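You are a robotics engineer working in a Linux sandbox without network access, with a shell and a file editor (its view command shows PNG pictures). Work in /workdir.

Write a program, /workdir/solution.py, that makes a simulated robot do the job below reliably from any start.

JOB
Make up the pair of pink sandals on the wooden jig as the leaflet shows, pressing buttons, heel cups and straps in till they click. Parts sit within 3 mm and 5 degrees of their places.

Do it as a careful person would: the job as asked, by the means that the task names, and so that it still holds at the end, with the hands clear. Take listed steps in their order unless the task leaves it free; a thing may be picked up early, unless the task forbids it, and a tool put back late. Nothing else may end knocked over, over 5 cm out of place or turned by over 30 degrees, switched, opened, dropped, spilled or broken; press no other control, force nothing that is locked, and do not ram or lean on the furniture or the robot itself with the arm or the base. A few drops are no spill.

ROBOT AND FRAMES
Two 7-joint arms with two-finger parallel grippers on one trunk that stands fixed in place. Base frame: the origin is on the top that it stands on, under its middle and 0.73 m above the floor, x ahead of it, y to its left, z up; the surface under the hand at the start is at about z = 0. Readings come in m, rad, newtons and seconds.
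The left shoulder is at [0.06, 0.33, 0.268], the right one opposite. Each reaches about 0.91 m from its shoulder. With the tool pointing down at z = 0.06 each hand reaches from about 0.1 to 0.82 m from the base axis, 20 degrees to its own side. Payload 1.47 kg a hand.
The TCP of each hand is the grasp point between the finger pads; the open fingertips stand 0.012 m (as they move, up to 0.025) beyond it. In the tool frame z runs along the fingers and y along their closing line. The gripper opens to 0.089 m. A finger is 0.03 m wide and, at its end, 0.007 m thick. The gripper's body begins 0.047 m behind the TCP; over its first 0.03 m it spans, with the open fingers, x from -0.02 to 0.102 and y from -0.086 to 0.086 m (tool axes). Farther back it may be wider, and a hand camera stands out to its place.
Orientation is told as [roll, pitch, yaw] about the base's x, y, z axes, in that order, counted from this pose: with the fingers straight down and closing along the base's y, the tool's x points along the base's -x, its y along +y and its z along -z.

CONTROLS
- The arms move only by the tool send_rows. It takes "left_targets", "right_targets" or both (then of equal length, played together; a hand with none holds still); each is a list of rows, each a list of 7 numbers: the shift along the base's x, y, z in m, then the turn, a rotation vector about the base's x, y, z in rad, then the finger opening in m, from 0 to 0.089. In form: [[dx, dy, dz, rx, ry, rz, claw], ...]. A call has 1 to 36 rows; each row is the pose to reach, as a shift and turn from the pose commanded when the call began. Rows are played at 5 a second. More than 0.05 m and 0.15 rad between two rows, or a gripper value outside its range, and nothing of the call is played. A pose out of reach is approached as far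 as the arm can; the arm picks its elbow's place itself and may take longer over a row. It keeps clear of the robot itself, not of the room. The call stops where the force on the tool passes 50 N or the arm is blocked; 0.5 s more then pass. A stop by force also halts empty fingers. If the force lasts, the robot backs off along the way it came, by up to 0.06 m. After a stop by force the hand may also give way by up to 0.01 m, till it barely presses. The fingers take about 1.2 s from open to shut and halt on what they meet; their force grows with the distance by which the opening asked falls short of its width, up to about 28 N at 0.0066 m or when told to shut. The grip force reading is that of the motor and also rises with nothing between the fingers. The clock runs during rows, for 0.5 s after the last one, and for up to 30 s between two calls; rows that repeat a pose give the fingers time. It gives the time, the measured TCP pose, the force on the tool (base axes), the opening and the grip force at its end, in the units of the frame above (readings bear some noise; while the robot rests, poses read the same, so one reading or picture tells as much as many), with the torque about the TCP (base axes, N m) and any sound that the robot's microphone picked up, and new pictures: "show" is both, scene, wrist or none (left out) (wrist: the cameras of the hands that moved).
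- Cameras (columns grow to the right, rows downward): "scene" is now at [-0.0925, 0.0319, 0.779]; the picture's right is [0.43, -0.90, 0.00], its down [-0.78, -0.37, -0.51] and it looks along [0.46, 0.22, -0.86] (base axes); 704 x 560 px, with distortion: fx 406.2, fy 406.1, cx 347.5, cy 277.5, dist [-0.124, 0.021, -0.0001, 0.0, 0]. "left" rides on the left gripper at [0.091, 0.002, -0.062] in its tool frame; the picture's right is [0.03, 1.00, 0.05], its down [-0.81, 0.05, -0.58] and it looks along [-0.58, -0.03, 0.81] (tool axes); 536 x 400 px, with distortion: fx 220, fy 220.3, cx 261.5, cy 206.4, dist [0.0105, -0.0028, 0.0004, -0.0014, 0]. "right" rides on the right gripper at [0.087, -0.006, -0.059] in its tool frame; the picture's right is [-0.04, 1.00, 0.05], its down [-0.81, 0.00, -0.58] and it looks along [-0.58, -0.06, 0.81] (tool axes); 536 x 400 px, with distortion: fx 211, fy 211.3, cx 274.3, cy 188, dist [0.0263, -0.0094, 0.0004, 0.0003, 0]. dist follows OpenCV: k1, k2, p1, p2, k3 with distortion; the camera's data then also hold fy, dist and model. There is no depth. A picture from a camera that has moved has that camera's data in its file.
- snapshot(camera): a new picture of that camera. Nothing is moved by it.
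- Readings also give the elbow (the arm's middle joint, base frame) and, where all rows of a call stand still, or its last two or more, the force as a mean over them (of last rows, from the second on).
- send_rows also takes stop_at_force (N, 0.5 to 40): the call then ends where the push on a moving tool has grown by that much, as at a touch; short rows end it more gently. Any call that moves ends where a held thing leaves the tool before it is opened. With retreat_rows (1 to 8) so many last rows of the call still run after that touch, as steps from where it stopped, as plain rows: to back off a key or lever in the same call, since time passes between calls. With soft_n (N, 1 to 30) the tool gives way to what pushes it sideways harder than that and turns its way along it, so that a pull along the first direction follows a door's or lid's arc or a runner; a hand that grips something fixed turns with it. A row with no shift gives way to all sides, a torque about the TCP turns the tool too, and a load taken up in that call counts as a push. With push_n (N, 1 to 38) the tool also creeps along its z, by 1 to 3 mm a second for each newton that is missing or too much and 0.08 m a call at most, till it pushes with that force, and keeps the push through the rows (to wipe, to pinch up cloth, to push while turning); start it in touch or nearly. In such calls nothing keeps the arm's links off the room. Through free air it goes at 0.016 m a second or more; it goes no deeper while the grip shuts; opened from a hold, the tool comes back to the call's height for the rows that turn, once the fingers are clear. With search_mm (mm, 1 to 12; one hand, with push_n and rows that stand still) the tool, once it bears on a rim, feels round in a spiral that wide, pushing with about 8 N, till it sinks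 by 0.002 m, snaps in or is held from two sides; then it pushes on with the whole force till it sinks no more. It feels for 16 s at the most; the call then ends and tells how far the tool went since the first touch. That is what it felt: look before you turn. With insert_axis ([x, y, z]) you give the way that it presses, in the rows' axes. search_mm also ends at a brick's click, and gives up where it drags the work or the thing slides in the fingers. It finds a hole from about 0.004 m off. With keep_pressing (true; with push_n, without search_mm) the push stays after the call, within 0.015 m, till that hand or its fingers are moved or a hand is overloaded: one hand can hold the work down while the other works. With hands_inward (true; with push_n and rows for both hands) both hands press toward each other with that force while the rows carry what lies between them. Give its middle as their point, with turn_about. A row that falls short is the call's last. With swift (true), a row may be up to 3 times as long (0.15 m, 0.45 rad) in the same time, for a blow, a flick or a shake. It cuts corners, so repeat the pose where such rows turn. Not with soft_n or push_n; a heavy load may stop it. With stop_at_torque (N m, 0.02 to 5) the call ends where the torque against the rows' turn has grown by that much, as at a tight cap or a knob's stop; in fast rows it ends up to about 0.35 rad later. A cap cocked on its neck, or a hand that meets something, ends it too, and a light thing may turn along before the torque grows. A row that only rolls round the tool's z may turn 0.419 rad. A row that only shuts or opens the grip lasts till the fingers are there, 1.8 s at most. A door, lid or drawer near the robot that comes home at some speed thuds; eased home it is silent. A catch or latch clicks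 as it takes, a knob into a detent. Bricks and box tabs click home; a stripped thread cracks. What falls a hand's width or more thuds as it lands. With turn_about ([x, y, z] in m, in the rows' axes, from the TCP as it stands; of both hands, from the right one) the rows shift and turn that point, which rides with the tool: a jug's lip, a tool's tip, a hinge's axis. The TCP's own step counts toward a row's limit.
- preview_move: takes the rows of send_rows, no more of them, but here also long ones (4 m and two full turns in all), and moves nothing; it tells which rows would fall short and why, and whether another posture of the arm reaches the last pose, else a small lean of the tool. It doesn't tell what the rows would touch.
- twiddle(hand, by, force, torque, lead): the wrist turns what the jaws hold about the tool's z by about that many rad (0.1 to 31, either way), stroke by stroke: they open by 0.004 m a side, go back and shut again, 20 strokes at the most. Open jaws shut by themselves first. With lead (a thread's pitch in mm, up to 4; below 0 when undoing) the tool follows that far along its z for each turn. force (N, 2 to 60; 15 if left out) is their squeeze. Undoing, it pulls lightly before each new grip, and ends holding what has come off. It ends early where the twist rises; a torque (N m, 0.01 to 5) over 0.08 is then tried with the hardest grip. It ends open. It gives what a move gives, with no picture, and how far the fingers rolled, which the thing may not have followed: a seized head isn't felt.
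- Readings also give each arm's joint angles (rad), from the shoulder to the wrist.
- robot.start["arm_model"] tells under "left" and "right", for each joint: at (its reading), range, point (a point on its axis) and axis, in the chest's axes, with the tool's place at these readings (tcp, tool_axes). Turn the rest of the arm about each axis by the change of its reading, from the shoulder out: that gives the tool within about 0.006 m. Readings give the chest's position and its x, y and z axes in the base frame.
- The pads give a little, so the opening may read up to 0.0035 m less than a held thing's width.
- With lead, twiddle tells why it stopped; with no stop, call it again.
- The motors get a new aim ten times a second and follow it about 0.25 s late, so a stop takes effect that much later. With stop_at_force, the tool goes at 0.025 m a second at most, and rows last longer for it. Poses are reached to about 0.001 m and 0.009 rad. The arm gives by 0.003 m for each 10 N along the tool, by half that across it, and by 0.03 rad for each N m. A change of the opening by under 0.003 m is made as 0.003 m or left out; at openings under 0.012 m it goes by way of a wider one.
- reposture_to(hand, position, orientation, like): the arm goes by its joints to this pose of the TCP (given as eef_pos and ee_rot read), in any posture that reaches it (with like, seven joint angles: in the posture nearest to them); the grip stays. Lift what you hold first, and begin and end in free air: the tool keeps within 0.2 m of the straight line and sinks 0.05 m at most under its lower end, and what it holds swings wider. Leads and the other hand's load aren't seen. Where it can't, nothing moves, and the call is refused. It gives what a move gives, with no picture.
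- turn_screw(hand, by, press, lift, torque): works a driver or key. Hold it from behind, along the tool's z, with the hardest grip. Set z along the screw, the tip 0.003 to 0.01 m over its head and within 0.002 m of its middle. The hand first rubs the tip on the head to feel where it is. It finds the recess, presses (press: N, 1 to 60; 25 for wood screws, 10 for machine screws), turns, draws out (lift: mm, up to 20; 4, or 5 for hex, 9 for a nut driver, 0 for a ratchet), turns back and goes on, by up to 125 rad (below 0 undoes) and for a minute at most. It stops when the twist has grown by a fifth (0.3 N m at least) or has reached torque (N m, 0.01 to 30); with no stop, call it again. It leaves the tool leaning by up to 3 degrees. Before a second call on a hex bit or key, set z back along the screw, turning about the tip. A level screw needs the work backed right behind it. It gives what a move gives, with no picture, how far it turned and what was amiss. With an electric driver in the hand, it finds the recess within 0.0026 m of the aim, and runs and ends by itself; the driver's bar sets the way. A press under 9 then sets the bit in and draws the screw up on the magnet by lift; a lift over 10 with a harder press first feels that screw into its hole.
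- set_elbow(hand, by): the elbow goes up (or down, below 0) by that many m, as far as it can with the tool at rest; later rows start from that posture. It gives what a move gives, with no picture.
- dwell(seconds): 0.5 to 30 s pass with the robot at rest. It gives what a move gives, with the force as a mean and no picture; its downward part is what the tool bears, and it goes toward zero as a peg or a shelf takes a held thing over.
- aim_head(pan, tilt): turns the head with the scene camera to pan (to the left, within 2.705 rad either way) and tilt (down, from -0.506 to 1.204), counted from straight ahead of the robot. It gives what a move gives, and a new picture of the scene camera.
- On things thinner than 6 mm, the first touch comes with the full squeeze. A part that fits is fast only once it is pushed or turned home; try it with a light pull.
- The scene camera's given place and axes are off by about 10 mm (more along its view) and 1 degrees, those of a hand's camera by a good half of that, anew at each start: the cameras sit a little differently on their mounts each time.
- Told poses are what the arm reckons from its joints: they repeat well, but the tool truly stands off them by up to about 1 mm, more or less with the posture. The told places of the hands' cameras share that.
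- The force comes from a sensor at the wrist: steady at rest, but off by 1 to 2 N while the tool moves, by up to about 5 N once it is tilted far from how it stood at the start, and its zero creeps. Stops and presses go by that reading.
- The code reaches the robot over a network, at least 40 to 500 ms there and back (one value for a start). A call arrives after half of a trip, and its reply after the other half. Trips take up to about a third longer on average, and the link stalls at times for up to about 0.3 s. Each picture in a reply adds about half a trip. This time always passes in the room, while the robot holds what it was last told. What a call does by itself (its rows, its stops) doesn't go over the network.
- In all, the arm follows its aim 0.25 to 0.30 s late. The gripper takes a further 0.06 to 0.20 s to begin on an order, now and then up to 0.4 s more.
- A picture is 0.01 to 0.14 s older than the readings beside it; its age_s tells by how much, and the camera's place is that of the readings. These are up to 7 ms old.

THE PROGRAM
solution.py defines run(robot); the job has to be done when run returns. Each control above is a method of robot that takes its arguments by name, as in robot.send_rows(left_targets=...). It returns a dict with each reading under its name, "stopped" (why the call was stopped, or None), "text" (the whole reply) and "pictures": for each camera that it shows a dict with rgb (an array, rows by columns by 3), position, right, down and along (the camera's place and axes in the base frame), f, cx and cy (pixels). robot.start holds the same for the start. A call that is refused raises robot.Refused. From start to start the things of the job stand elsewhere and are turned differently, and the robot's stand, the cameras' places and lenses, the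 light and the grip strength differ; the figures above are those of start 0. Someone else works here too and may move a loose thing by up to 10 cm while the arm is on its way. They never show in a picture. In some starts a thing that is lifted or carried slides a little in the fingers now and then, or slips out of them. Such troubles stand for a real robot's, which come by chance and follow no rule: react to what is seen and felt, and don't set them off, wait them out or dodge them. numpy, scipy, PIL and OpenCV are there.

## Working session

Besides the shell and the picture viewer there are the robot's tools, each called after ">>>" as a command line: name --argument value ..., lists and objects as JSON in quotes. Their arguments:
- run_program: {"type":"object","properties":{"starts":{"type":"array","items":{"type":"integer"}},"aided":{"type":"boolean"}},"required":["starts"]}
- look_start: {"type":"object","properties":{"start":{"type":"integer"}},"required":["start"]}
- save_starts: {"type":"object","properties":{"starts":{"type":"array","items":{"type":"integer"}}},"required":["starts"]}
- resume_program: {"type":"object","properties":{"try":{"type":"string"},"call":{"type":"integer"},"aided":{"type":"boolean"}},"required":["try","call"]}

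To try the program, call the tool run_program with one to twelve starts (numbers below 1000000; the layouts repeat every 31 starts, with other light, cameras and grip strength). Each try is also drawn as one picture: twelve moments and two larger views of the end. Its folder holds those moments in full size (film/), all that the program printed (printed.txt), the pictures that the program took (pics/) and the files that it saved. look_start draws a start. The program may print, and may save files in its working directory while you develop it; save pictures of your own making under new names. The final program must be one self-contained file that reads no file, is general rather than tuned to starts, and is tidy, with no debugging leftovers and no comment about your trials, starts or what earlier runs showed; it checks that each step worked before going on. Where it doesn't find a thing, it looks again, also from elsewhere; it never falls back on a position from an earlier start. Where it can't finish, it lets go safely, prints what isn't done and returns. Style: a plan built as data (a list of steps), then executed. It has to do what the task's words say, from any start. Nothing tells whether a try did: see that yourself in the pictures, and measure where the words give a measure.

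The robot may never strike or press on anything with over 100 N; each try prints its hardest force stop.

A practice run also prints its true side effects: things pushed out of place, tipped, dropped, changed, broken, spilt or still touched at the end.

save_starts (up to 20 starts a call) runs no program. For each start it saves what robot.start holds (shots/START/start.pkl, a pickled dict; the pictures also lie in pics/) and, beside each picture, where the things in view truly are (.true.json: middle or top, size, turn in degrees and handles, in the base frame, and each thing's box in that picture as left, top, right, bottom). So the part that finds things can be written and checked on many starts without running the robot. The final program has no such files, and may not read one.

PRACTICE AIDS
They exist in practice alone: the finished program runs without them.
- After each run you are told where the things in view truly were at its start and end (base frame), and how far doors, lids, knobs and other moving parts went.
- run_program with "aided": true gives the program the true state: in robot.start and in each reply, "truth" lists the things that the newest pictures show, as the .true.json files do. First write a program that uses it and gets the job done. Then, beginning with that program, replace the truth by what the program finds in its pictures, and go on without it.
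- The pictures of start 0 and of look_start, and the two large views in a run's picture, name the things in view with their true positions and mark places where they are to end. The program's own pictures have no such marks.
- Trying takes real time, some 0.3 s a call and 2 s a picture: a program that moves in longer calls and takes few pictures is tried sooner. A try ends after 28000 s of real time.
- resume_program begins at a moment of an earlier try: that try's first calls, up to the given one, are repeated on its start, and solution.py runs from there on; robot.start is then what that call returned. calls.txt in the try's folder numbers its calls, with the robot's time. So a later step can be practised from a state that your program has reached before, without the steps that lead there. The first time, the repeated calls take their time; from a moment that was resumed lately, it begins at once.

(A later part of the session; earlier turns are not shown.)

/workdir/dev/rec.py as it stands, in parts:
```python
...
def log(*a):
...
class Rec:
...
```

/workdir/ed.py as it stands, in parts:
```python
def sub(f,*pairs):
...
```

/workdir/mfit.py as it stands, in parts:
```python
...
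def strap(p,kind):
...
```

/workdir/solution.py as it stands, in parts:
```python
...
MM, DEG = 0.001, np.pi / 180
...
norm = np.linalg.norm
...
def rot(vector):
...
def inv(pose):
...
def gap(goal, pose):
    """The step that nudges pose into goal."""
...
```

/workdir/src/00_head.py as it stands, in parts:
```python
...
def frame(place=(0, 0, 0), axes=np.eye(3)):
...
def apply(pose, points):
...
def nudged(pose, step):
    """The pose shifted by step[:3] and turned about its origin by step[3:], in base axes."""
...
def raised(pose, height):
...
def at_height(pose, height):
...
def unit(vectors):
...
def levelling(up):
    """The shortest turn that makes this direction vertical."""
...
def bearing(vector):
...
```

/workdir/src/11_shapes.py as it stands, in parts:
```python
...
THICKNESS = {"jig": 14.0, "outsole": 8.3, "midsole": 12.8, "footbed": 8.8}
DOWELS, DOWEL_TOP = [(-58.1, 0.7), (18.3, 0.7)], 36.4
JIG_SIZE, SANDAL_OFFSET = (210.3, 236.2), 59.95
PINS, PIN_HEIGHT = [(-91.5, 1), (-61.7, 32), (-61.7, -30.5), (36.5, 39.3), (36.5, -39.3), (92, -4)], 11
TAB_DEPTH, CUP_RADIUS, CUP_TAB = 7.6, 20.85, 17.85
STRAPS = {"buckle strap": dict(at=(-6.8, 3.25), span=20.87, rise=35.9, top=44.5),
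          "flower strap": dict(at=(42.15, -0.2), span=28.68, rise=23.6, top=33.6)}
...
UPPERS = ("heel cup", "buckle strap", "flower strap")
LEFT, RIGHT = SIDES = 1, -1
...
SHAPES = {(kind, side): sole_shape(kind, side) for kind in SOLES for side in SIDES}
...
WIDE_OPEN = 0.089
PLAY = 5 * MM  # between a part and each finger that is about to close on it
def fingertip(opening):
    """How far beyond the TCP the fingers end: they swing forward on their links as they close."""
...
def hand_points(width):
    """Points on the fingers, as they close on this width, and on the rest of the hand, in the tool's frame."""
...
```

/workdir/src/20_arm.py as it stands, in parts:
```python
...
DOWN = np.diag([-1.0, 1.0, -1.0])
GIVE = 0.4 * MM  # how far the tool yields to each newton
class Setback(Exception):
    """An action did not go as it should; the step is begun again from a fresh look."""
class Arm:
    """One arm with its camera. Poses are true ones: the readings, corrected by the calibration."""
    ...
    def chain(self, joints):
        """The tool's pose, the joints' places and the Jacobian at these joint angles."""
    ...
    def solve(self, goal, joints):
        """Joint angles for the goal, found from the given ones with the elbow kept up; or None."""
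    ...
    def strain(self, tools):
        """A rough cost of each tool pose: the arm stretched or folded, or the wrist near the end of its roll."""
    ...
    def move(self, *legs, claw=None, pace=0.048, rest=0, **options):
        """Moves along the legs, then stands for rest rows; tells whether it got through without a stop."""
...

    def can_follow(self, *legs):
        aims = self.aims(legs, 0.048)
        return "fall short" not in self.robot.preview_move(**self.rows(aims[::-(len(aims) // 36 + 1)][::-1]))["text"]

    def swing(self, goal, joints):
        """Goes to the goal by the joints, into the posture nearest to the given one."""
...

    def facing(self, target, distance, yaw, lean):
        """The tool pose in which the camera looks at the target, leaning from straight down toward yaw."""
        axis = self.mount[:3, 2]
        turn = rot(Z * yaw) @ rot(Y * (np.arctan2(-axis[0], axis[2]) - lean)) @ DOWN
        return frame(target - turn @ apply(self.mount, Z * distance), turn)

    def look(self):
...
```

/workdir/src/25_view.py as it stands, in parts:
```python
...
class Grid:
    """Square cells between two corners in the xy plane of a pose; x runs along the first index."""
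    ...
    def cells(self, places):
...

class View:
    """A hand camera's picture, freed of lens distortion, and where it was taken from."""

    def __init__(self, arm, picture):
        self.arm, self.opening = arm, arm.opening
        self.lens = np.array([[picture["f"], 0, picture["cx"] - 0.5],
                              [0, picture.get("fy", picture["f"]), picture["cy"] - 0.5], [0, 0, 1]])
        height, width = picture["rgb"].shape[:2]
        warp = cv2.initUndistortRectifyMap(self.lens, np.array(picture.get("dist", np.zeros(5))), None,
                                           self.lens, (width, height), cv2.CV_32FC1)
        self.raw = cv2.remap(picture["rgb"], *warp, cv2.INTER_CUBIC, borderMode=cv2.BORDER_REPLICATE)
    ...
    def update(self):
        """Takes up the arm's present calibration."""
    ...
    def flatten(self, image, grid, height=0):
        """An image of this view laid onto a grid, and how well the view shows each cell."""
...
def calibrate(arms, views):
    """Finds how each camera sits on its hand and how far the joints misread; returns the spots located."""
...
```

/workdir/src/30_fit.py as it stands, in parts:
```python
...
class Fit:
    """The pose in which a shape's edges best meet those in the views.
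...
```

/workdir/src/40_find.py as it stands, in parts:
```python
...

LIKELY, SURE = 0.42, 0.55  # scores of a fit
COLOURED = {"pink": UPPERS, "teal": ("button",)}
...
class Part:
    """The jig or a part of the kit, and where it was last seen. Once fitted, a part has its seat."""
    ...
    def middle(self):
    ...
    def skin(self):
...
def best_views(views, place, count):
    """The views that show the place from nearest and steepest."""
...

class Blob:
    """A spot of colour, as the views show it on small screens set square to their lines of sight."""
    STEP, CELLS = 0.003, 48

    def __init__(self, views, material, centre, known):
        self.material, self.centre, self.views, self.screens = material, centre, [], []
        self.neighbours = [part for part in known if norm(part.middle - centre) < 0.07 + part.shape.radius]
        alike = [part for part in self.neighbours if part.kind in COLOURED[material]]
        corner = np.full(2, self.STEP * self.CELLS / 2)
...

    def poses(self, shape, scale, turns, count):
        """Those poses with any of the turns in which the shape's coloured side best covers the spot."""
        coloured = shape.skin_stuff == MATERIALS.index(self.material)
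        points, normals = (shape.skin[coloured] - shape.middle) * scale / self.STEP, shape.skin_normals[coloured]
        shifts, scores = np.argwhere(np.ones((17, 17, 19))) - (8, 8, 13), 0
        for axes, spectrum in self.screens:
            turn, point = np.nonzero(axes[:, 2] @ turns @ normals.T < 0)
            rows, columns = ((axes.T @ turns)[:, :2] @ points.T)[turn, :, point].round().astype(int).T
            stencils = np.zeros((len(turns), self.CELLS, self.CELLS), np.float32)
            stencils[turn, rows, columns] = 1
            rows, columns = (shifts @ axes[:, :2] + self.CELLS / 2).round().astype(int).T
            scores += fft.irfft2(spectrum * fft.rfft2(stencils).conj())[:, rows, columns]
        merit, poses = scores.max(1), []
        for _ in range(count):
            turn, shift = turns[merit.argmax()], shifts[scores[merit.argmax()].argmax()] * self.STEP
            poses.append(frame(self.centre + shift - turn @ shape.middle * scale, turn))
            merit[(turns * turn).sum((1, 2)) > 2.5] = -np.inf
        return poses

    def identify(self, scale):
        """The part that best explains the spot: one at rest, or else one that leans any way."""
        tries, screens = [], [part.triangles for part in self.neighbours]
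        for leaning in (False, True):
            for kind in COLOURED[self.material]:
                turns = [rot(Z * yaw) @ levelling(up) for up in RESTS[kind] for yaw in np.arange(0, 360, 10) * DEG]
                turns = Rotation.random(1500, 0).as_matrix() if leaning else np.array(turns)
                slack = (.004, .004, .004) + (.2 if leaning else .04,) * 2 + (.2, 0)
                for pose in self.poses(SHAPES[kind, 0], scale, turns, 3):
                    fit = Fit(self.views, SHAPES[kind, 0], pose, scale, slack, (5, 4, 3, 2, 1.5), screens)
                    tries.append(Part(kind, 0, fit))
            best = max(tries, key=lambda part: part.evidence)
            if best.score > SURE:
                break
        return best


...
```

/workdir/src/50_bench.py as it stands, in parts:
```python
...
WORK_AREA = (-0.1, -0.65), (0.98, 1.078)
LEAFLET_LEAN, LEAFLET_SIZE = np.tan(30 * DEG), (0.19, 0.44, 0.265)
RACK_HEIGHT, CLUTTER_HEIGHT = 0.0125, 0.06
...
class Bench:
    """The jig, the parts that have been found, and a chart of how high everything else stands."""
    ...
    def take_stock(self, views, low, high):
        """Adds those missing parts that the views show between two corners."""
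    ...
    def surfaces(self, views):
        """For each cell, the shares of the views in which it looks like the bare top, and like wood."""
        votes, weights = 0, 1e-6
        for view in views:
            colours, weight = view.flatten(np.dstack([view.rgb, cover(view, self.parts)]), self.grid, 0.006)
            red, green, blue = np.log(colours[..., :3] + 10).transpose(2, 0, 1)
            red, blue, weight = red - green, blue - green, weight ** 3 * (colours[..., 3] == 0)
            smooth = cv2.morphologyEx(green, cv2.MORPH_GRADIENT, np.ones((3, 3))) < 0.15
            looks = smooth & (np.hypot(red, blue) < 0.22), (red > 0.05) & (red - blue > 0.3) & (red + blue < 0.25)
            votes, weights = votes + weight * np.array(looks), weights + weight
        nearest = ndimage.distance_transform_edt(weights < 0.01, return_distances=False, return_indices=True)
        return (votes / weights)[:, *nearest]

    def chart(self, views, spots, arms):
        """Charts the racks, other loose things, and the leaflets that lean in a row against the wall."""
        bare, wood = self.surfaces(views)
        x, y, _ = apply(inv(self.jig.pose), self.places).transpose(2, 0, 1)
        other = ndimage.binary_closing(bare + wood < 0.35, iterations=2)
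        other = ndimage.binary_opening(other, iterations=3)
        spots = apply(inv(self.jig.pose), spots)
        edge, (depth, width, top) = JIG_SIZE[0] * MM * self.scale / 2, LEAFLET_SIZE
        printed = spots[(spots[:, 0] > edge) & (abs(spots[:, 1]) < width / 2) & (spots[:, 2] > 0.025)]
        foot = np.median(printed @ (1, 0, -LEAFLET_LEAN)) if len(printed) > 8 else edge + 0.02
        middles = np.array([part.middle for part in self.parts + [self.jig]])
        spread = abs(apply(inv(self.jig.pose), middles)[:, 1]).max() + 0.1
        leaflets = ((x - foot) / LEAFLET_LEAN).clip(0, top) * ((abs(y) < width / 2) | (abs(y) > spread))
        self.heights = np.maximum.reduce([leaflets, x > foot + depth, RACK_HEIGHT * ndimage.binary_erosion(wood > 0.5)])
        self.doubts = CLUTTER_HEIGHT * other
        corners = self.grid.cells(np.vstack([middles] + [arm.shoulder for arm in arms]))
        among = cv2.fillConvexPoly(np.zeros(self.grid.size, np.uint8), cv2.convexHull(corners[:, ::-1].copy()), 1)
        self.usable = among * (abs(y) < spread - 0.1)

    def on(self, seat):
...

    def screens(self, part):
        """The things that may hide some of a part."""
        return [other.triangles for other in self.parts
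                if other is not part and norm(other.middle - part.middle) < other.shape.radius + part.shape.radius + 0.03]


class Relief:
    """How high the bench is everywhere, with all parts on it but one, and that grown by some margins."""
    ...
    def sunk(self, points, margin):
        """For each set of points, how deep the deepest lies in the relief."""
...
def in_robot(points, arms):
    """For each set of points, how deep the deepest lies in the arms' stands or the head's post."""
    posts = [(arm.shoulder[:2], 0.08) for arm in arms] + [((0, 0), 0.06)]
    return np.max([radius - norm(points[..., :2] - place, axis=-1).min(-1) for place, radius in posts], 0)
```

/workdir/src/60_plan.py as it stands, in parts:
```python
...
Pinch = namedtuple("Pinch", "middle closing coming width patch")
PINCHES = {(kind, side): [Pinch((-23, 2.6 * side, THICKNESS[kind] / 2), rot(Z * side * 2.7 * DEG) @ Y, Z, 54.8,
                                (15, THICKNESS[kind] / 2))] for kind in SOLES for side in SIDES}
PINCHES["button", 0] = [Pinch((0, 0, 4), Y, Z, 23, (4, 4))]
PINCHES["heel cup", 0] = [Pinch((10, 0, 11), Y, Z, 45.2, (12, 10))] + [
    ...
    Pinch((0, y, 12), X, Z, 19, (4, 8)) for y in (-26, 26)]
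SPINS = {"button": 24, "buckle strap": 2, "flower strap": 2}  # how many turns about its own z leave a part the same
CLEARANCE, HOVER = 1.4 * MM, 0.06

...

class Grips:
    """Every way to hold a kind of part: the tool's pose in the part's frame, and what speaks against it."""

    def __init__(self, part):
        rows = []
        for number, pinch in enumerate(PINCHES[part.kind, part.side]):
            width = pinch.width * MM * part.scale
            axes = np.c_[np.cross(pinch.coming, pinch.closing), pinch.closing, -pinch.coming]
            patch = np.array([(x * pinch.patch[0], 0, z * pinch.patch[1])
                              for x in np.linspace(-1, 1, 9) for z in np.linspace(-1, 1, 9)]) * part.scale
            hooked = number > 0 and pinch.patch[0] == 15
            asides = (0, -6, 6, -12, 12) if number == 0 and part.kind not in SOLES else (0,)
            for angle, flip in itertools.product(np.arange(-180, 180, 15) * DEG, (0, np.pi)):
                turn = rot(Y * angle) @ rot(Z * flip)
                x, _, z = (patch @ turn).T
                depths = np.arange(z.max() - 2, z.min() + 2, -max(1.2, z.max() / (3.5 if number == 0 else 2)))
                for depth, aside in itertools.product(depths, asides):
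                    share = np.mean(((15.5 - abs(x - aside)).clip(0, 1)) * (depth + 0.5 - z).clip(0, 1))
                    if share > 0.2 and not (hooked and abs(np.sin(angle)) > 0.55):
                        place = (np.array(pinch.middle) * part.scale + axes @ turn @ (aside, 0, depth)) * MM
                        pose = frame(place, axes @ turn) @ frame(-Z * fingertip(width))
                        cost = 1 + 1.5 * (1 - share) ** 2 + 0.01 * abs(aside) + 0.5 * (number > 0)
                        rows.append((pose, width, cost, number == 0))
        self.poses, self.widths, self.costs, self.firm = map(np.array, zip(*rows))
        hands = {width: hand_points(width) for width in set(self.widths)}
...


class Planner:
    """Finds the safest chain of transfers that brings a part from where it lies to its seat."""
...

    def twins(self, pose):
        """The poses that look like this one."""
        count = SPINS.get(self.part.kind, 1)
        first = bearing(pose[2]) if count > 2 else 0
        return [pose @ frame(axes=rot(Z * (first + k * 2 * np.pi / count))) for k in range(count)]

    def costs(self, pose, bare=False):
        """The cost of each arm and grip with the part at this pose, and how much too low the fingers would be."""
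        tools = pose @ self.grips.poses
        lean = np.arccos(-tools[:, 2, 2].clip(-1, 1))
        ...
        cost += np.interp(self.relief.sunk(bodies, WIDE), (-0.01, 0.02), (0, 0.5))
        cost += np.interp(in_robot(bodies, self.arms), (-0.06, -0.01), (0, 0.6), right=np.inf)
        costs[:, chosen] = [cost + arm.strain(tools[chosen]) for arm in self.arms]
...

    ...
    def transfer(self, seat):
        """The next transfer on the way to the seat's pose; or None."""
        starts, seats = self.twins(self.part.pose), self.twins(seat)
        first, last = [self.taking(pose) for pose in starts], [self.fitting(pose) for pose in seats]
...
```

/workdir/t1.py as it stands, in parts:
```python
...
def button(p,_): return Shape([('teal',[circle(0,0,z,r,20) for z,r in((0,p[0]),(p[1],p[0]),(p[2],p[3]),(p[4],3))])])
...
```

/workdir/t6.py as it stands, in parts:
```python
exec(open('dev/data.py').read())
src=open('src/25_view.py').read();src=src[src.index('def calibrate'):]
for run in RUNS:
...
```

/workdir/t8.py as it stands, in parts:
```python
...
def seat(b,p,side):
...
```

View /workdir/v/a.png

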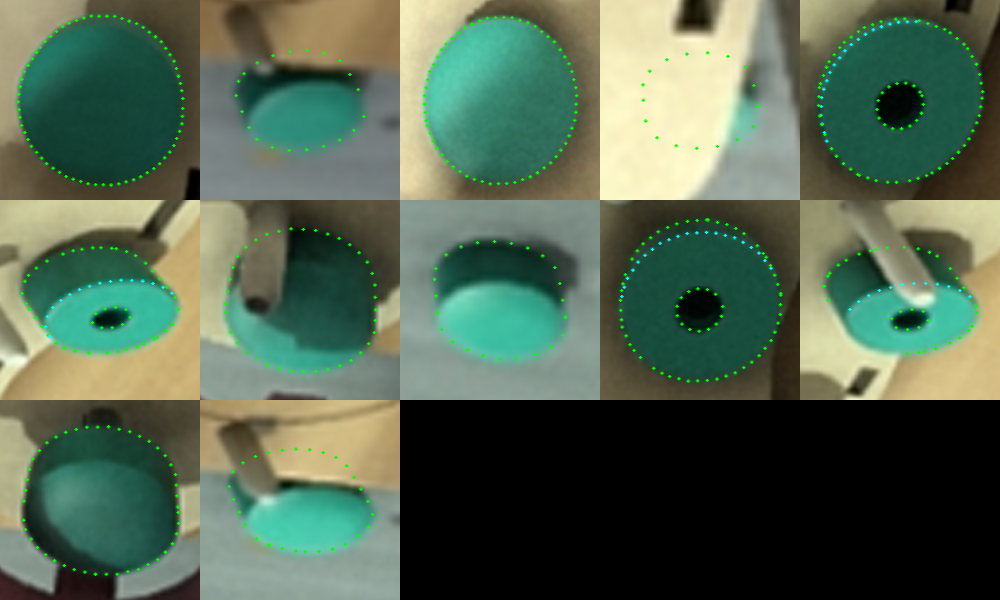

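```bash
cd /workdir && python - <<'EOF'
from ed import sub
sub('src/40_find.py',
'''    def poses(self, shape, scale, turns, count):
        """Those poses with any of the turns in which the shape's coloured side best covers the spot."""''',
'''    def poses(self, shape, scale, turns, floor, ceiling):
        """The poses, with the foot between two heights, in which the shape's coloured side best covers the spot."""''',
'''        merit, poses = scores.max(1), []
        for _ in range(count):''','''        feet = (turns[:, 2] @ (shape.solid - shape.middle).T).min(1, keepdims=True) * scale
        feet = feet + self.centre[2] + shifts[:, 2] * self.STEP
        scores[(feet < floor) | (feet > ceiling)] = -np.inf
        merit, poses = scores.max(1), []
        for _ in range(4):''',
'def identify(self, scale):','def identify(self, scale, table):',
'self.poses(SHAPES[kind, 0], scale, turns, 3):','self.poses(SHAPES[kind, 0], scale, turns, table - 0.003, table + (.06 if leaning else .016)):',
'''            if best.score > SURE:
                break
        return best''','''            if best.kind == "button":
                best = button_by_hole(self.views, best, screens)
            if best.score > SURE:
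                break
        return best''',
'''class Blob:''','''def button_by_hole(views, button, screens):
    """The button, turned over if the views show its hole on the other face."""
    votes = 0
    for view in views:
        toward = unit(view.eye - button.middle) @ button.pose[:3, 2]
        face = button.pose @ frame(Z * 8.5 * MM * (toward > 0))
        green, weight = view.flatten(view.rgb[..., 1].copy(), Grid((-0.007,) * 2, (0.008,) * 2, MM, face))
        if abs(toward) > 0.4 and weight.all():
            rim = np.median([green[0], green[-1], green[:, 0], green[:, -1]])
            hole = cv2.blur(green, (3, 3))[5:-5, 5:-5].min() < 0.6 * rim
            votes += (1 if hole == (toward < 0) else -1) / norm(view.eye - button.middle)
    if votes >= 0:
        return button
    pose = button.pose @ frame(2 * button.shape.middle * button.scale, rot(Y * np.pi))
    return Part("button", 0, Fit(views, button.shape, pose, button.scale, (.002,) * 3 + (.02, .02, 0, 0), screens=screens))


class Blob:''')
sub('src/50_bench.py',
'weight ** 3 * (colours[..., 3] == 0)','cv2.erode(weight ** 3 * (colours[..., 3] == 0), None)',
'''        """For each cell, the shares of the views in which it looks like the bare top, and like wood."""''','''        """The cells that look like wood, and those that look neither like it nor like the bare top."""''',
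'''        nearest = ndimage.distance_transform_edt(weights < 0.01, return_distances=False, return_indices=True)
        return (votes / weights)[:, *nearest]''','''        bare, wood = votes / weights
        other = ndimage.binary_closing((bare + wood < 0.3) & (weights > 0.01), iterations=2)
        nearest = ndimage.distance_transform_edt(weights < 0.01, return_distances=False, return_indices=True)
        return ndimage.binary_opening(wood[*nearest] > 0.5, iterations=4), ndimage.binary_opening(other, iterations=4)''',
'bare, wood = self.surfaces(views)','wood, other = self.surfaces(views)',
'''        other = ndimage.binary_closing(bare + wood < 0.35, iterations=2)
        other = ndimage.binary_opening(other, iterations=3)
''','''        for part in self.parts:
            if part.kind in SOLES or part.skin[:, 2].min() < self.table + 0.002:
                taken = self.grid.hull(part.skin)
                wood, other = wood & ~taken, other & ~taken
''',
'ndimage.binary_erosion(wood > 0.5)','ndimage.binary_erosion(wood)',
'''        corners = self.grid.cells(np.vstack([middles] + [arm.shoulder for arm in arms]))
        among = cv2.fillConvexPoly(np.zeros(self.grid.size, np.uint8), cv2.convexHull(corners[:, ::-1].copy()), 1)
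        self.usable = among * (abs(y) < spread - 0.1)''','''        self.usable = self.grid.hull(np.vstack([middles] + [arm.shoulder for arm in arms])) & (abs(y) < spread - 0.1)''',
'(arm.shoulder[:2], 0.08)','(arm.shoulder[:2], 0.065)','(0.19, 0.44, 0.265)','(0.19, 0.42, 0.265)')
sub('src/25_view.py','''

class View:''','''
    def hull(self, places):
        """The cells that lie among these places."""
        corners = cv2.convexHull(self.cells(places)[:, ::-1].copy())
        return cv2.fillConvexPoly(np.zeros(self.size, np.uint8), corners, 1) > 0


class View:''')
sub('src/60_plan.py',
'''PINCHES = {(kind, side): [Pinch((-23, 2.6 * side, THICKNESS[kind] / 2), rot(Z * side * 2.7 * DEG) @ Y, Z, 54.8,
                                (15, THICKNESS[kind] / 2))] for kind in SOLES for side in SIDES}
''','''PINCHES = {(kind, side): [Pinch((x, y * side, THICKNESS[kind] / 2), rot(Z * side * yaw * DEG) @ Y, Z, width,
                                (14, THICKNESS[kind] / 2))
                          for x, y, yaw, width in ((-23, 2.6, 2.7, 54.8), (36, 0, 0, 70.4), (-45, 1.5, 3, 54.3))]
           for kind in SOLES for side in SIDES}
PINCHES.update({("outsole", side): PINCHES["outsole", side] + [
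    Pinch((DOWELS[1][0], DOWELS[1][1] * side, 23), closing, Z, 6.1, (4, 11)) for closing in (X, Y)] for side in SIDES})
''','(-0.06, -0.01), (0, 0.6)','(-0.07, -0.008), (0, 0.8)')
EOF
cat > src/70_work.py <<'EOF'
# ---------------------------------------------------------------- getting about and looking

# Places of a hand from which the whole bench is seen: bearing from the arm's stand (degrees), distance
# from it (m), the hand's turn against that bearing and its lean (degrees).
LOOKOUTS = {"right": [(50, .38, 320, 15), (15, .32, 250, 30), (20, .34, 170, 25), (30, .38, 100, 30), (25, .3, 35, 15)],
            "left": [(45, .4, 325, 10), (15, .42, 320, 20), (-20, .42, 290, 5), (20, .42, 220, 30),
                     (45, .36, 160, 25), (35, .4, 100, 20), (30, .36, 40, 15)]}
CRUISING_HEIGHT = 0.32


class Hold:
    """A part in the fingers; grip is the tool's pose in the part's frame."""

    def __init__(self, arm, part, width):
        self.arm, self.part, self.width = arm, part, width
        self.grip, self.origin = inv(part.pose) @ arm.pose, arm.pose

    def measure(self, view):
        """Finds in the hand's picture how the part now sits in the fingers."""
        part, spin = self.part, 0.02 * (self.part.kind != "button")
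        squash = self.arm.opening / self.width if part.kind in SQUASHY else 1
        fits = []
        for slide in ((0, 0, 0), (6, 0, 0), (-6, 0, 0), (0, 0, 5), (12, 0, 0), (-12, 0, 0)):
            guess = view.tool @ frame(np.array(slide) * MM) @ inv(self.grip)
            fits.append(Fit([view], part.shape, guess, part.scale * np.r_[1, squash, 1],
                            (.003, .001, .001, .02, .05, spin, 0), axes=view.tool[:3, :3]))
        fit = max(fits, key=lambda fit: fit.score + 0.03 * (fit is fits[0]))
        note("held", part.kind, fit.score, fit.count, gap(inv(view.tool) @ fit.pose, inv(self.grip)) * 1000)
        if fit.score < FAINT:
            raise Setback(f"the {part.kind} isn't to be seen in the fingers")
        self.grip = inv(fit.pose) @ view.tool


class Scout:
    """Takes the hands safely about the bench, and finds things on it."""

    def __init__(self, robot):
        self.robot, self.arms = robot, [Arm(robot, name) for name in ("left", "right")]
        self.bench = self.hold = self.busy = None
        self.surveys = 0

    def route(self, arm, goal, joints):
        """A curve to a pose over the goal that follows the joints, as low as the things on the bench allow."""
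        count = int(max(abs(joints - arm.joints).max() / 0.06, norm(gap(goal, arm.pose)[:3]) / 0.012)) + 3
        curve = np.array([arm.pose] + [arm.chain(q)[0] for q in np.linspace(arm.joints, joints, count)[1:-1]] + [goal])
        if self.bench is None:
            curve[:, 2, 3] = curve[:, 2, 3].clip(CRUISING_HEIGHT - 0.01)
            return curve
        part, points = None, np.vstack(hand_points(arm.opening))
        if self.hold and self.hold.arm is arm:
            part = self.hold.part
            points = np.vstack([points, apply(inv(self.hold.grip), part.shape.skin[::5] * part.scale)])
        relief, options = Relief(self.bench, part), []
        inward = (arm.shoulder - curve[:, :3, 3]) * (1, 1, 0)
        arch = np.sin(np.linspace(0, np.pi, count))[:, None]
        for bow in (0, 0.15, 0.3, 0.45, -0.3):
            path = curve.copy()
            path[:, :3, 3] += bow * arch * inward
            swept = np.array([apply(pose, points) for pose in path])
            needed = path[:, 2, 3] + relief.sunk(swept, WIDE) + 0.015
            needed = ndimage.maximum_filter1d(needed, 9)
            needed = np.minimum(np.maximum.accumulate(needed), np.maximum.accumulate(needed[::-1])[::-1])
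            lifts = (needed - path[:, 2, 3]).clip(0)
            path[:, 2, 3] += lifts
            cost = lifts.max() + 0.15 * abs(bow) + 3 * (in_robot(swept, self.arms) + 0.02).clip(0).max()
            options.append((cost + 0.1 * arm.strain(path).clip(0, 5).mean(), path))
        return min(options, key=lambda option: option[0])[1]

    def follow(self, arm, goal, joints):
        """Takes the route to the goal if the arm can follow it; tells whether it could."""
        if joints is None:
            return False
        curve = self.route(arm, goal, joints)
        legs = curve[0], curve[0], curve, curve[-1], goal
        if not arm.can_follow(*legs):
            return False
        if not arm.move(*legs, pace=0.03 if self.hold else 0.045):
            raise Setback(arm.stopped)
        return True

    def travel(self, arm, goal):
        """Brings a hand to the goal; where that takes another posture, the arm changes it high over the bench."""
        joints = arm.posture(goal)
        if joints is None:
            raise Setback(f"a pose is beyond the {arm.name} arm's reach")
        if not self.follow(arm, goal, joints):
            here, there = (arm.aloft(pose, CRUISING_HEIGHT + 0.02) for pose in (arm.pose, goal))
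            posture = arm.solve(there, joints)
            if posture is None or not self.follow(arm, here, arm.solve(here, arm.joints)):
                raise Setback(f"the {arm.name} arm finds no way up")
            arm.swing(there, posture)
            if not self.follow(arm, goal, joints):
                raise Setback(f"the {arm.name} arm finds no way down")

    def park(self, arm):
        """Takes a hand up and out of the other's way."""
        roll = bearing(-arm.pose[:3, 0]) - bearing(arm.pose[:3, 3] - arm.shoulder)
        roll = np.clip(roll / DEG % 360, 50, 310)
        self.travel(arm, arm.lookout(40 * np.sign(arm.shoulder[1]), 0.33, roll, 0, CRUISING_HEIGHT))

    def go(self, arm, goal):
        """Brings a hand to the goal, with the other one out of the way."""
        if self.busy is not arm:
            self.park(self.arms[arm is self.arms[0]])
            self.busy = arm
        self.travel(arm, goal)

    def look_at(self, place, distance, count):
        """Pictures of a place from different sides."""
        relief, hand, options, views = Relief(self.bench), np.vstack(hand_points(WIDE_OPEN)), [], []
        for arm, yaw, lean in itertools.product(self.arms, np.arange(0, 360, 30) * DEG, np.array([35, 15, -10]) * DEG):
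            tool = arm.facing(place, distance, yaw, lean)
            eye = apply(tool, arm.mount[:3, 3])
            clear = relief.sunk(apply(tool, hand), WIDE) < -0.02 and in_robot(apply(tool, hand), self.arms) < -0.05
            if clear and arm.strain(tool) < 0.55 and relief.sunk(np.linspace(eye, place, 30)[:20], NEAR) < 0:
                options.append((arm, tool, unit(eye - place)))
        while options and len(views) < count:
            efforts = [arm.strain(tool) + 0.3 * norm(gap(tool, arm.pose)) + 0.7 * (arm is not self.busy) + tool[2, 2]
                       for arm, tool, _ in options]
            arm, tool, side = options.pop(np.argmin(efforts))
            try:
                self.go(arm, tool)
            except Setback:
                continue
            arm.move(claw=WIDE_OPEN)
            views.append(arm.look())
            options = [option for option in options if option[2] @ side < np.cos(30 * DEG)]
        return views

    def survey(self):
        """Looks over the whole bench, calibrates the cameras and takes stock."""
        fitted, views = [part for part in self.bench.parts if part.seat] if self.bench else [], []
        aside = (0, 12, -12)[self.surveys % 3]
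        self.surveys += 1
        for arm in self.arms[::-1]:
            for heading, *rest in LOOKOUTS[arm.name]:
                self.go(arm, arm.lookout(heading + aside, *rest, CRUISING_HEIGHT))
                arm.move(claw=WIDE_OPEN)
                views.append(arm.look())
        self.take_in(views, fitted)
        places = [part.middle for part in self.bench.parts if part.kind in UPPERS or part.score < 0.65]
        places = np.array(places + [self.bench.jig.middle])
        while len(places):
            near = norm(places - places[places[:, 1].argmax()], axis=1) < 0.16
            views += self.look_at(places[near].mean(0), 0.23, 2)
            places = places[~near]
        self.take_in(views, fitted)

    def take_in(self, views, fitted):
        spots = calibrate(self.arms, views)
        bench = Bench(views, spots)
        bench.parts = list(fitted)
        bench.parts = [part for part in fitted if bench.confirm(best_views(views, part.middle, 5), part, FAINT)
                       or part.kind in SOLES]
        bench.take_stock(views, *WORK_AREA)
        bench.chart(views, spots, self.arms)
        self.bench = bench
        note("stock", bench.table, bench.scale * 175, bench.missing, [(p.kind, round(p.score, 2)) for p in bench.parts if p.score < .6])

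    def seek(self, part, place):
        """Looks for a part that isn't where it was thought to be, first around the given place."""
        if part in self.bench.parts:
            self.bench.parts.remove(part)
        place, views = np.r_[place[:2], self.bench.table + 0.015], []
        for distance, reach in ((0.22, 0.2), (0.34, 0.4)):
            views += self.look_at(place, distance, 3)
            if len(views) > 1:
                self.bench.take_stock(views, place[:2] - reach, place[:2] + reach)
            if (part.kind, part.side) not in self.bench.missing:
                return


# ---------------------------------------------------------------- the work

Seat = namedtuple("Seat", "kind sandal base place")  # the place is in mm, in the frame of the base

SQUASHY = {"outsole": 8 * MM, "footbed": 6 * MM}  # how far the soft soles are squeezed
LEADS = {"outsole": PIN_HEIGHT, "midsole": 28, "footbed": 15.3, "button": 6.5, **dict.fromkeys(UPPERS, TAB_DEPTH)}
# How each snapping part is pressed: the fingers' opening and the spot between their tips, in mm.
PRESSES = {"button": (0, (0, 0, 9.7)), "heel cup": (34, (13, 0, 31.8)),
           **{kind: (0, (0, 0, strap["top"])) for kind, strap in STRAPS.items()}}


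class Maker(Scout):
    """Fits the parts."""

    def __init__(self, robot):
        super().__init__(robot)
        self.mishaps = []

    def base(self, seat):
        return next(part for part in self.bench.parts + [self.bench.jig]
                    if part.kind == seat.base and part.side in (0, seat.sandal))

    def pose_of(self, seat):
        return self.base(seat).pose @ frame(np.multiply(seat.place, (1, seat.sandal, 1)) * MM * self.bench.scale)

    def misfit(self, part, seat):
        """How far the farthest point of a part is from where it belongs on the seat."""
        points = part.shape.solid * part.scale
        return min(norm(apply(pose, points) - apply(self.pose_of(seat), points), axis=1).max()
                   for pose in twins(part, part.pose, 15))

    def choose(self, seat):
        """A loose part for the seat: one that lies on the jig, or else the one farthest toward its side."""
        for last in (False, True):
            loose = [part for part in self.bench.parts
                     if part.kind == seat.kind and part.side in (0, seat.sandal) and not part.seat]
            if loose:
                return max(loose, key=lambda part: (self.bench.on_jig(part), part.middle[1] * seat.sandal))
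            if not last:
                self.survey()
        raise Setback(f"no loose {seat.kind} is to be seen")

    def place(self, seat):
        """Brings a part onto its seat."""
        part = self.choose(seat)
        for _ in range(5):
            if self.misfit(part, seat) < 3 * MM:
                part.seat = seat
                return
            transfer = Planner(self.bench, self.arms, part, self.mishaps).transfer(self.pose_of(seat))
            if transfer is None:
                self.seek(part, part.middle)
                raise Setback(f"the fingers have no room at the {part.kind}")
            note("transfer", part.kind, transfer.arm.name, transfer.final, transfer.cost, part.middle, transfer.target[:3, 3], transfer.width,
                 np.arccos(-(transfer.pose @ transfer.grip)[2, 2]) / DEG, np.arccos(-(transfer.target @ transfer.grip)[2, 2] * .9999999) / DEG)
            self.mishaps.append((transfer.arm, transfer.pose @ transfer.grip))
            self.pick(part, transfer)
            self.mishaps.pop()
            if transfer.final:
                self.insert(seat, inv(self.pose_of(seat)) @ transfer.target)
                return
            self.set_down(transfer.target)
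        raise Setback(f"the {part.kind} didn't come to lie as needed")

    def verify(self, arm, part, least, slack=1):
        """Checks in a new picture that the part is about where it is thought to be, and measures it."""
        if not self.bench.confirm([arm.look()], part, least, slack):
            self.seek(part, part.middle)
            raise Setback(f"the {part.kind} wasn't where it was expected")

    def pick(self, part, transfer):
        arm, part.pose = transfer.arm, transfer.pose
        arm.claw = min(transfer.width + 0.03, WIDE_OPEN) if transfer.width > 0.021 else WIDE_OPEN
        self.go(arm, raised(part.pose @ transfer.grip, HOVER))
        self.verify(arm, part, LIKELY)
        tool = part.pose @ transfer.grip
        if not arm.can_follow(tool):
            raise Setback(f"the {arm.name} arm can't get down to the {part.kind}")
        arm.move(claw=transfer.width + 2 * PLAY)
        arm.move(raised(tool, HOVER), raised(tool, 0.02), pace=0.02)
        arm.move(tool, pace=0.005, stop_at_force=6)
        note("down", gap(arm.pose, tool) * 1000, arm.force)
        if norm(gap(arm.pose, tool)[:3]) > 3 * MM:
            raise Setback(f"the fingers met something beside the {part.kind}")
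        arm.move(claw=transfer.width - SQUASHY.get(part.kind, 8 * MM))
        arm.move()
        note("grip", transfer.width * 1000, arm.opening * 1000, arm.force)
        if part.kind not in SQUASHY and abs(arm.opening - transfer.width + MM) > 4 * MM:
            raise Setback(f"the fingers didn't close on the {part.kind}")
        self.hold = Hold(arm, part, transfer.width)
        self.carry(raised(arm.pose, 0.012), pace=0.006)
        self.carry(raised(tool, 0.035))
        self.hold.measure(arm.look())

    def carry(self, *legs, pace=0.015):
        if not self.hold.arm.move(*legs, pace=pace):
            raise Setback(self.hold.arm.stopped)

    def release(self):
        """Opens the fingers, lifts them off and notes where the part was left."""
        hold, arm, self.hold = self.hold, self.hold.arm, None
        hold.part.pose = arm.pose @ inv(hold.grip)
        arm.move(arm.pose)
        arm.move(claw=hold.width + 2 * PLAY)
        arm.move(raised(arm.pose, 0.012), raised(arm.pose, 0.05), pace=0.012, rest=1)

    def set_down(self, pose):
        """Puts the held part down on the bare top in this pose."""
        hold, arm = self.hold, self.hold.arm
        self.go(arm, raised(pose @ hold.grip, 0.035))
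        hold.measure(arm.look())
        tool, relief = pose @ hold.grip, Relief(self.bench, hold.part)
        fingers, body = (apply(tool, points) for points in hand_points(hold.width))
        lowest = max(relief.sunk(fingers, SNUG), relief.sunk(body, SNUG) + 4 * MM, -2 * MM)
        self.carry(raised(tool, lowest + 0.009))
        arm.move(raised(tool, lowest), pace=0.0015, stop_at_force=3)
        note("set", lowest * 1000, gap(arm.pose, tool) * 1000, arm.force)
        self.release()
        hold.part.pose = pose
        self.verify(arm, hold.part, LIKELY)

    def insert(self, seat, twist):
        """Lowers the held part onto the seat; twist is its pose against the seat's own."""
        hold, arm, part, base = self.hold, self.hold.arm, self.hold.part, self.base(seat)
        lead, clicks = LEADS[part.kind] * MM * part.scale, arm.clicks
        depth = -MM if part.kind in SOLES else 1.5 * MM

        def tool(height, aside=(0, 0, 0)):
            return raised(self.pose_of(seat) @ frame(np.array(aside) * MM) @ twist @ hold.grip, height)

        self.go(arm, tool(0.05, (0, -80 * seat.sandal, 0)) if part.kind in SOLES else tool(lead + 0.025))
        view = arm.look()
        hold.measure(view)
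        part.pose = view.tool @ inv(hold.grip)
        if not self.bench.confirm([view], base, FAINT):
            raise Setback(f"the {base.kind} isn't to be seen where it was")
        for aside in ((0, 0, 0), (0, 0, 0), (1.2, 0, 0), (-1.2, 0, 0), (0, 1.2, 0), (0, -1.2, 0)):
            self.carry(at_height(tool(0), max(arm.pose[2, 3], tool(lead + 0.004)[2, 3])), tool(lead + 0.004))
            hold.measure(arm.look())
            arm.settle(tool(lead + 0.002, aside))
            note("aim", gap(arm.pose, tool(0, aside)) * 1000)
            arm.shift(Z * (tool(depth)[2, 3] - arm.pose[2, 3]), pace=0.003, stop_at_force=7)
            note("in", gap(arm.pose, tool(0)) * 1000, arm.force)
            if arm.pose[2, 3] < tool(depth + 3 * MM)[2, 3]:
                break
        else:
            raise Setback(f"the {part.kind} didn't go onto its seat")
        self.release()
        part.clicked = arm.clicks > clicks
        self.verify(arm, part, FAINT, 3)
        note("seated", self.misfit(part, seat) * 1000, gap(part.pose, self.pose_of(seat) @ twist) * 1000)
        if self.misfit(part, seat) > (3 if part.kind in SOLES else 5) * MM:
            self.seek(part, part.middle)
            raise Setback(f"the {part.kind} doesn't sit on its seat")
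        part.seat = seat

    def press(self, seat):
        """Presses the part on the seat with the fingertips, harder and harder, till it clicks."""
        part, (opening, spot) = self.bench.on(seat), PRESSES[seat.kind]
        opening, spot = opening * MM * part.scale, np.array(spot) * MM * part.scale
        options = [(arm, pose @ frame(spot + Z * fingertip(opening), rot(Z * yaw) @ DOWN))
                   for arm in self.arms for pose in twins(part, self.pose_of(seat)) for yaw in (0, np.pi)]
        arm, touch = min(options, key=lambda option: norm(gap(option[1], option[0].pose)) + option[0].strain(option[1]))
        arm.claw = opening
        self.go(arm, raised(touch, 0.015))
        arm.move(claw=opening, rest=2)
        arm.settle(raised(touch, 0.005))
        zero, clicks, inward = arm.force, arm.clicks, unit((arm.shoulder - touch[:3, 3]) * (1, 1, 0))
        arm.shift(-Z * 0.006, pace=0.003)
        for force in (10, 17, 24, 30, 35, 39, 43):
            note("press", gap(arm.pose, touch)[:3] * 1000, arm.force - zero)
            if arm.clicks > clicks:
                break
            push = np.clip(force - (arm.force - zero)[2], 0, 10) * GIVE
            drift = (gap(arm.pose, touch)[:3] - 0.5 * GIVE * (arm.force - zero)) * (1, 1, 0)
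            arm.shift(push * (0.5 * inward - Z) - 0.7 * drift, pace=0.0015)
        part.clicked = arm.clicks > clicks
        while not arm.move(raised(touch, 0.002), raised(touch, 0.02), pace=0.008):
            pass
        if not part.clicked:
            self.seek(part, part.middle)
            raise Setback(f"the {part.kind} didn't click")
        part.pose = min(twins(part, self.pose_of(seat)), key=lambda pose: norm(pose - part.pose))

    def recover(self):
        """Frees the hands after a setback: a part still held is put back, a lost one is looked for."""
        hold, arm = self.hold, self.busy
        if hold is None:
            if arm and arm.pose[2, 3] < 0.1:
                arm.move(claw=arm.opening + 2 * PLAY)
                arm.move(raised(arm.pose, HOVER), pace=0.015)
            return
        try:
            hold.measure(arm.look())
            self.go(arm, raised(hold.origin, 0.02))
            arm.move(hold.origin, pace=0.003, stop_at_force=4)
        except (Setback, self.robot.Refused) as setback:
            print(f"  {setback}")
        self.release()
        self.seek(hold.part, arm.pose[:3, 3])


EOF
cat > src/90_run.py <<'EOF'
# ---------------------------------------------------------------- the plan

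Step = namedtuple("Step", "action seat")

# The leaflet, picture by picture: what goes on what, and where on the left sandal.
LEAFLET = [("outsole", "jig", [(0, SANDAL_OFFSET)]),
           ("midsole", "outsole", [(0, 0)]),
           ("footbed", "midsole", [(0, 0)]),
           ("button", "footbed", DOWELS),
           ("heel cup", "footbed", DOWELS[:1]),
           ("buckle strap", "footbed", [STRAPS["buckle strap"]["at"]]),
           ("flower strap", "footbed", [STRAPS["flower strap"]["at"]])]
PLAN = [Step(action, Seat(kind, sandal, base, (*place, THICKNESS[base])))
        for kind, base, places in LEAFLET for sandal in SIDES for place in places
        for action in (["place"] if kind in SOLES else ["place", "press"])]
ATTEMPTS = 10


def describe(step):
    return f"{step.action} the {step.seat.kind} of the {'left' if step.seat.sandal == LEFT else 'right'} sandal"


def open_steps(bench):
    """The steps of the plan that are still to do."""
    parts = {part.seat: part for part in bench.parts} if bench else {}
    return [step for step in PLAN if step.seat not in parts or (step.action == "press" and not parts[step.seat].clicked)]


def run(robot):
    maker, attempts = Maker(robot), Counter()

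    def attempt(action, *arguments):
        try:
            action(*arguments)
        except (Setback, robot.Refused) as setback:
            print(f"Setback: {setback}")
            return False
        return True

    while (steps := open_steps(maker.bench)) and attempts[steps[0]] < ATTEMPTS:
        attempts[steps[0]] += 1
        note("=====", describe(steps[0]))
        if maker.bench is None:
            attempt(maker.survey)
        elif not attempt(getattr(maker, steps[0].action), steps[0].seat):
            attempt(maker.recover)
    for arm in maker.arms:
        attempt(maker.park, arm)
    print("Not done: " + "; ".join(map(describe, steps)) if steps else "Both sandals are made up.")
EOF
python - <<'EOF'
from ed import sub
sub('src/40_find.py','LIKELY, SURE = 0.42, 0.55','FAINT, LIKELY, SURE = 0.35, 0.42, 0.55')
sub('src/60_plan.py','''    def twins(self, pose):
        """The poses that look like this one."""
        count = SPINS.get(self.part.kind, 1)
        first = bearing(pose[2]) if count > 2 else 0
        return [pose @ frame(axes=rot(Z * (first + k * 2 * np.pi / count))) for k in range(count)]

''','','''class Grips:''','''def twins(part, pose, fineness=1):
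    """The poses in which a part looks as it does in this one."""
    count = {"button": 24 * fineness, **dict.fromkeys(STRAPS, 2)}.get(part.kind, 1)
    first = bearing(pose[2]) if part.kind == "button" else 0
    return [pose @ frame(axes=rot(Z * (first + k * 2 * np.pi / count))) for k in range(count)]


class Grips:''','self.twins(self.part.pose), self.twins(seat)','twins(self.part, self.part.pose), twins(self.part, seat)',
'''SPINS = {"button": 24, "buckle strap": 2, "flower strap": 2}  # how many turns about its own z leave a part the same
''','')
sub('src/50_bench.py','''    def screens(self, part):
        """The things that may hide some of a part."""
        return [other.triangles for other in self.parts
                if other is not part and norm(other.middle - part.middle) < other.shape.radius + part.shape.radius + 0.03]
''','''    def on_jig(self, part):
        return (abs(apply(inv(self.jig.pose), part.middle)[:2]) < np.multiply(JIG_SIZE, MM * self.scale / 2)).all()

    def confirm(self, views, part, least, slack=1):
        """Whether the views show the part about where it is thought to be; if so, its pose is put right."""
        screens = [other.triangles for other in self.parts if other is not part
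                   and norm(other.middle - part.middle) < other.shape.radius + part.shape.radius + 0.05]
        lean = 0.001 if part.kind in (*SOLES, "jig") else 0.01
        slack = (.003, .003, .0004 * slack, lean * slack, lean * slack, .04 * (part.kind != "button"), 0)
        fit = Fit(views, part.shape, part.pose, part.scale, slack, screens=screens)
        note("confirm", part.kind, fit.score, fit.count, gap(fit.pose, part.pose) * 1000, part=part, pose=fit.pose)
        if fit.score < least or fit.count < 20:
            return False
        if part.kind == "button":
            seen = Part(part.kind, 0, fit)
            if button_by_hole(views, seen, screens) is not seen:
                return False
        part.pose = fit.pose
        return True
''')
sub('src/20_arm.py','''    def can_follow(''','''    def shift(self, by, **options):
        """Moves the commanded pose by a vector, wherever the tool stands."""
        return self.move(nudged(self.aim, gap(self.pose, self.told) + np.r_[by, 0, 0, 0]), **options)

    def settle(self, goal):
        """Goes to a goal close by, and makes up for what the joints fall short of it sideways."""
        through = self.move(goal, pace=0.01)
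        for _ in range(3):
            miss = gap(goal, self.pose)[:3] * (1, 1, 0)
            through = through and (norm(miss) < 0.4 * MM or self.shift(0.8 * miss))
        if not through:
            raise Setback(self.stopped)

    def can_follow(''','''    def facing(''','''    def lookout(self, heading, distance, turn, lean, height):
        """A tool pose by its place about the arm's stand; angles are in degrees."""
        place = self.shoulder * (1, 1, 0) + rot(Z * heading * DEG) @ (distance, 0, height)
        return frame(place, rot(Z * (heading + turn) * DEG) @ rot(Y * lean * DEG) @ DOWN)

    def aloft(self, pose, height):
        """The pose lifted to a height, upright, and at an easy distance from the arm's stand."""
        place = self.shoulder + 0.36 * unit((apply(pose, -0.2 * Z) - self.shoulder) * (1, 1, 0))
        return at_height(frame(place, levelling(-pose[:3, 2]) @ pose[:3, :3]), height)

    def facing(''')
EOF
cat > dev/full.py <<'EOF'
def note(*a, part=None, pose=None):
    a = [round(float(x), 3) if isinstance(x, (float, np.floating)) else x for x in a]
    if part is not None and Rec.truth:
        m = apply(pose, part.shape.middle * part.scale); K = [k for k in Rec.truth if part.kind in k['name']]
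        if K: k = min(K, key=lambda k: norm(k['centre'] - m)); a += ['vs truth', (m - k['centre']) * 1000, k['tilt']]
    log(*a)
_print, _run = print, run
def print(*a, **k):
    if k: return _print(*a, **k)
    log('PRINT', *a)
    if not str(a[0]).startswith(('Setback', '  ')): _print(str(a[0])[:100])
def run(robot):
    t = time.time()
    try: _run(Rec(robot))
    except Exception: log(traceback.format_exc()); raise
    finally: log('real', time.time() - t, 'cpu', time.process_time())
EOF
python build.py dev/rec.py dev/full.py; OMP_NUM_THREADS=1 python t8.py 013_start34 013_start61 013_start56
```

```text
1764 lines
names ok TrueTraceback (most recent call last):
  File "/workdir/t8.py", line 8, in <module>
    arms,V,cloud,T=survey(run);t=time.time();b=Bench(V,cloud);b.take_stock(V,*WORK_AREA);b.chart(V,cloud,arms)
                                                              ~~~~~~~~~~~~^^^^^^^^^^^^^^
  File "<string>", line 35, in take_stock
  File "<string>", line 224, in find_small_parts
TypeError: Blob.identify() missing 1 required positional argument: 'table'
```

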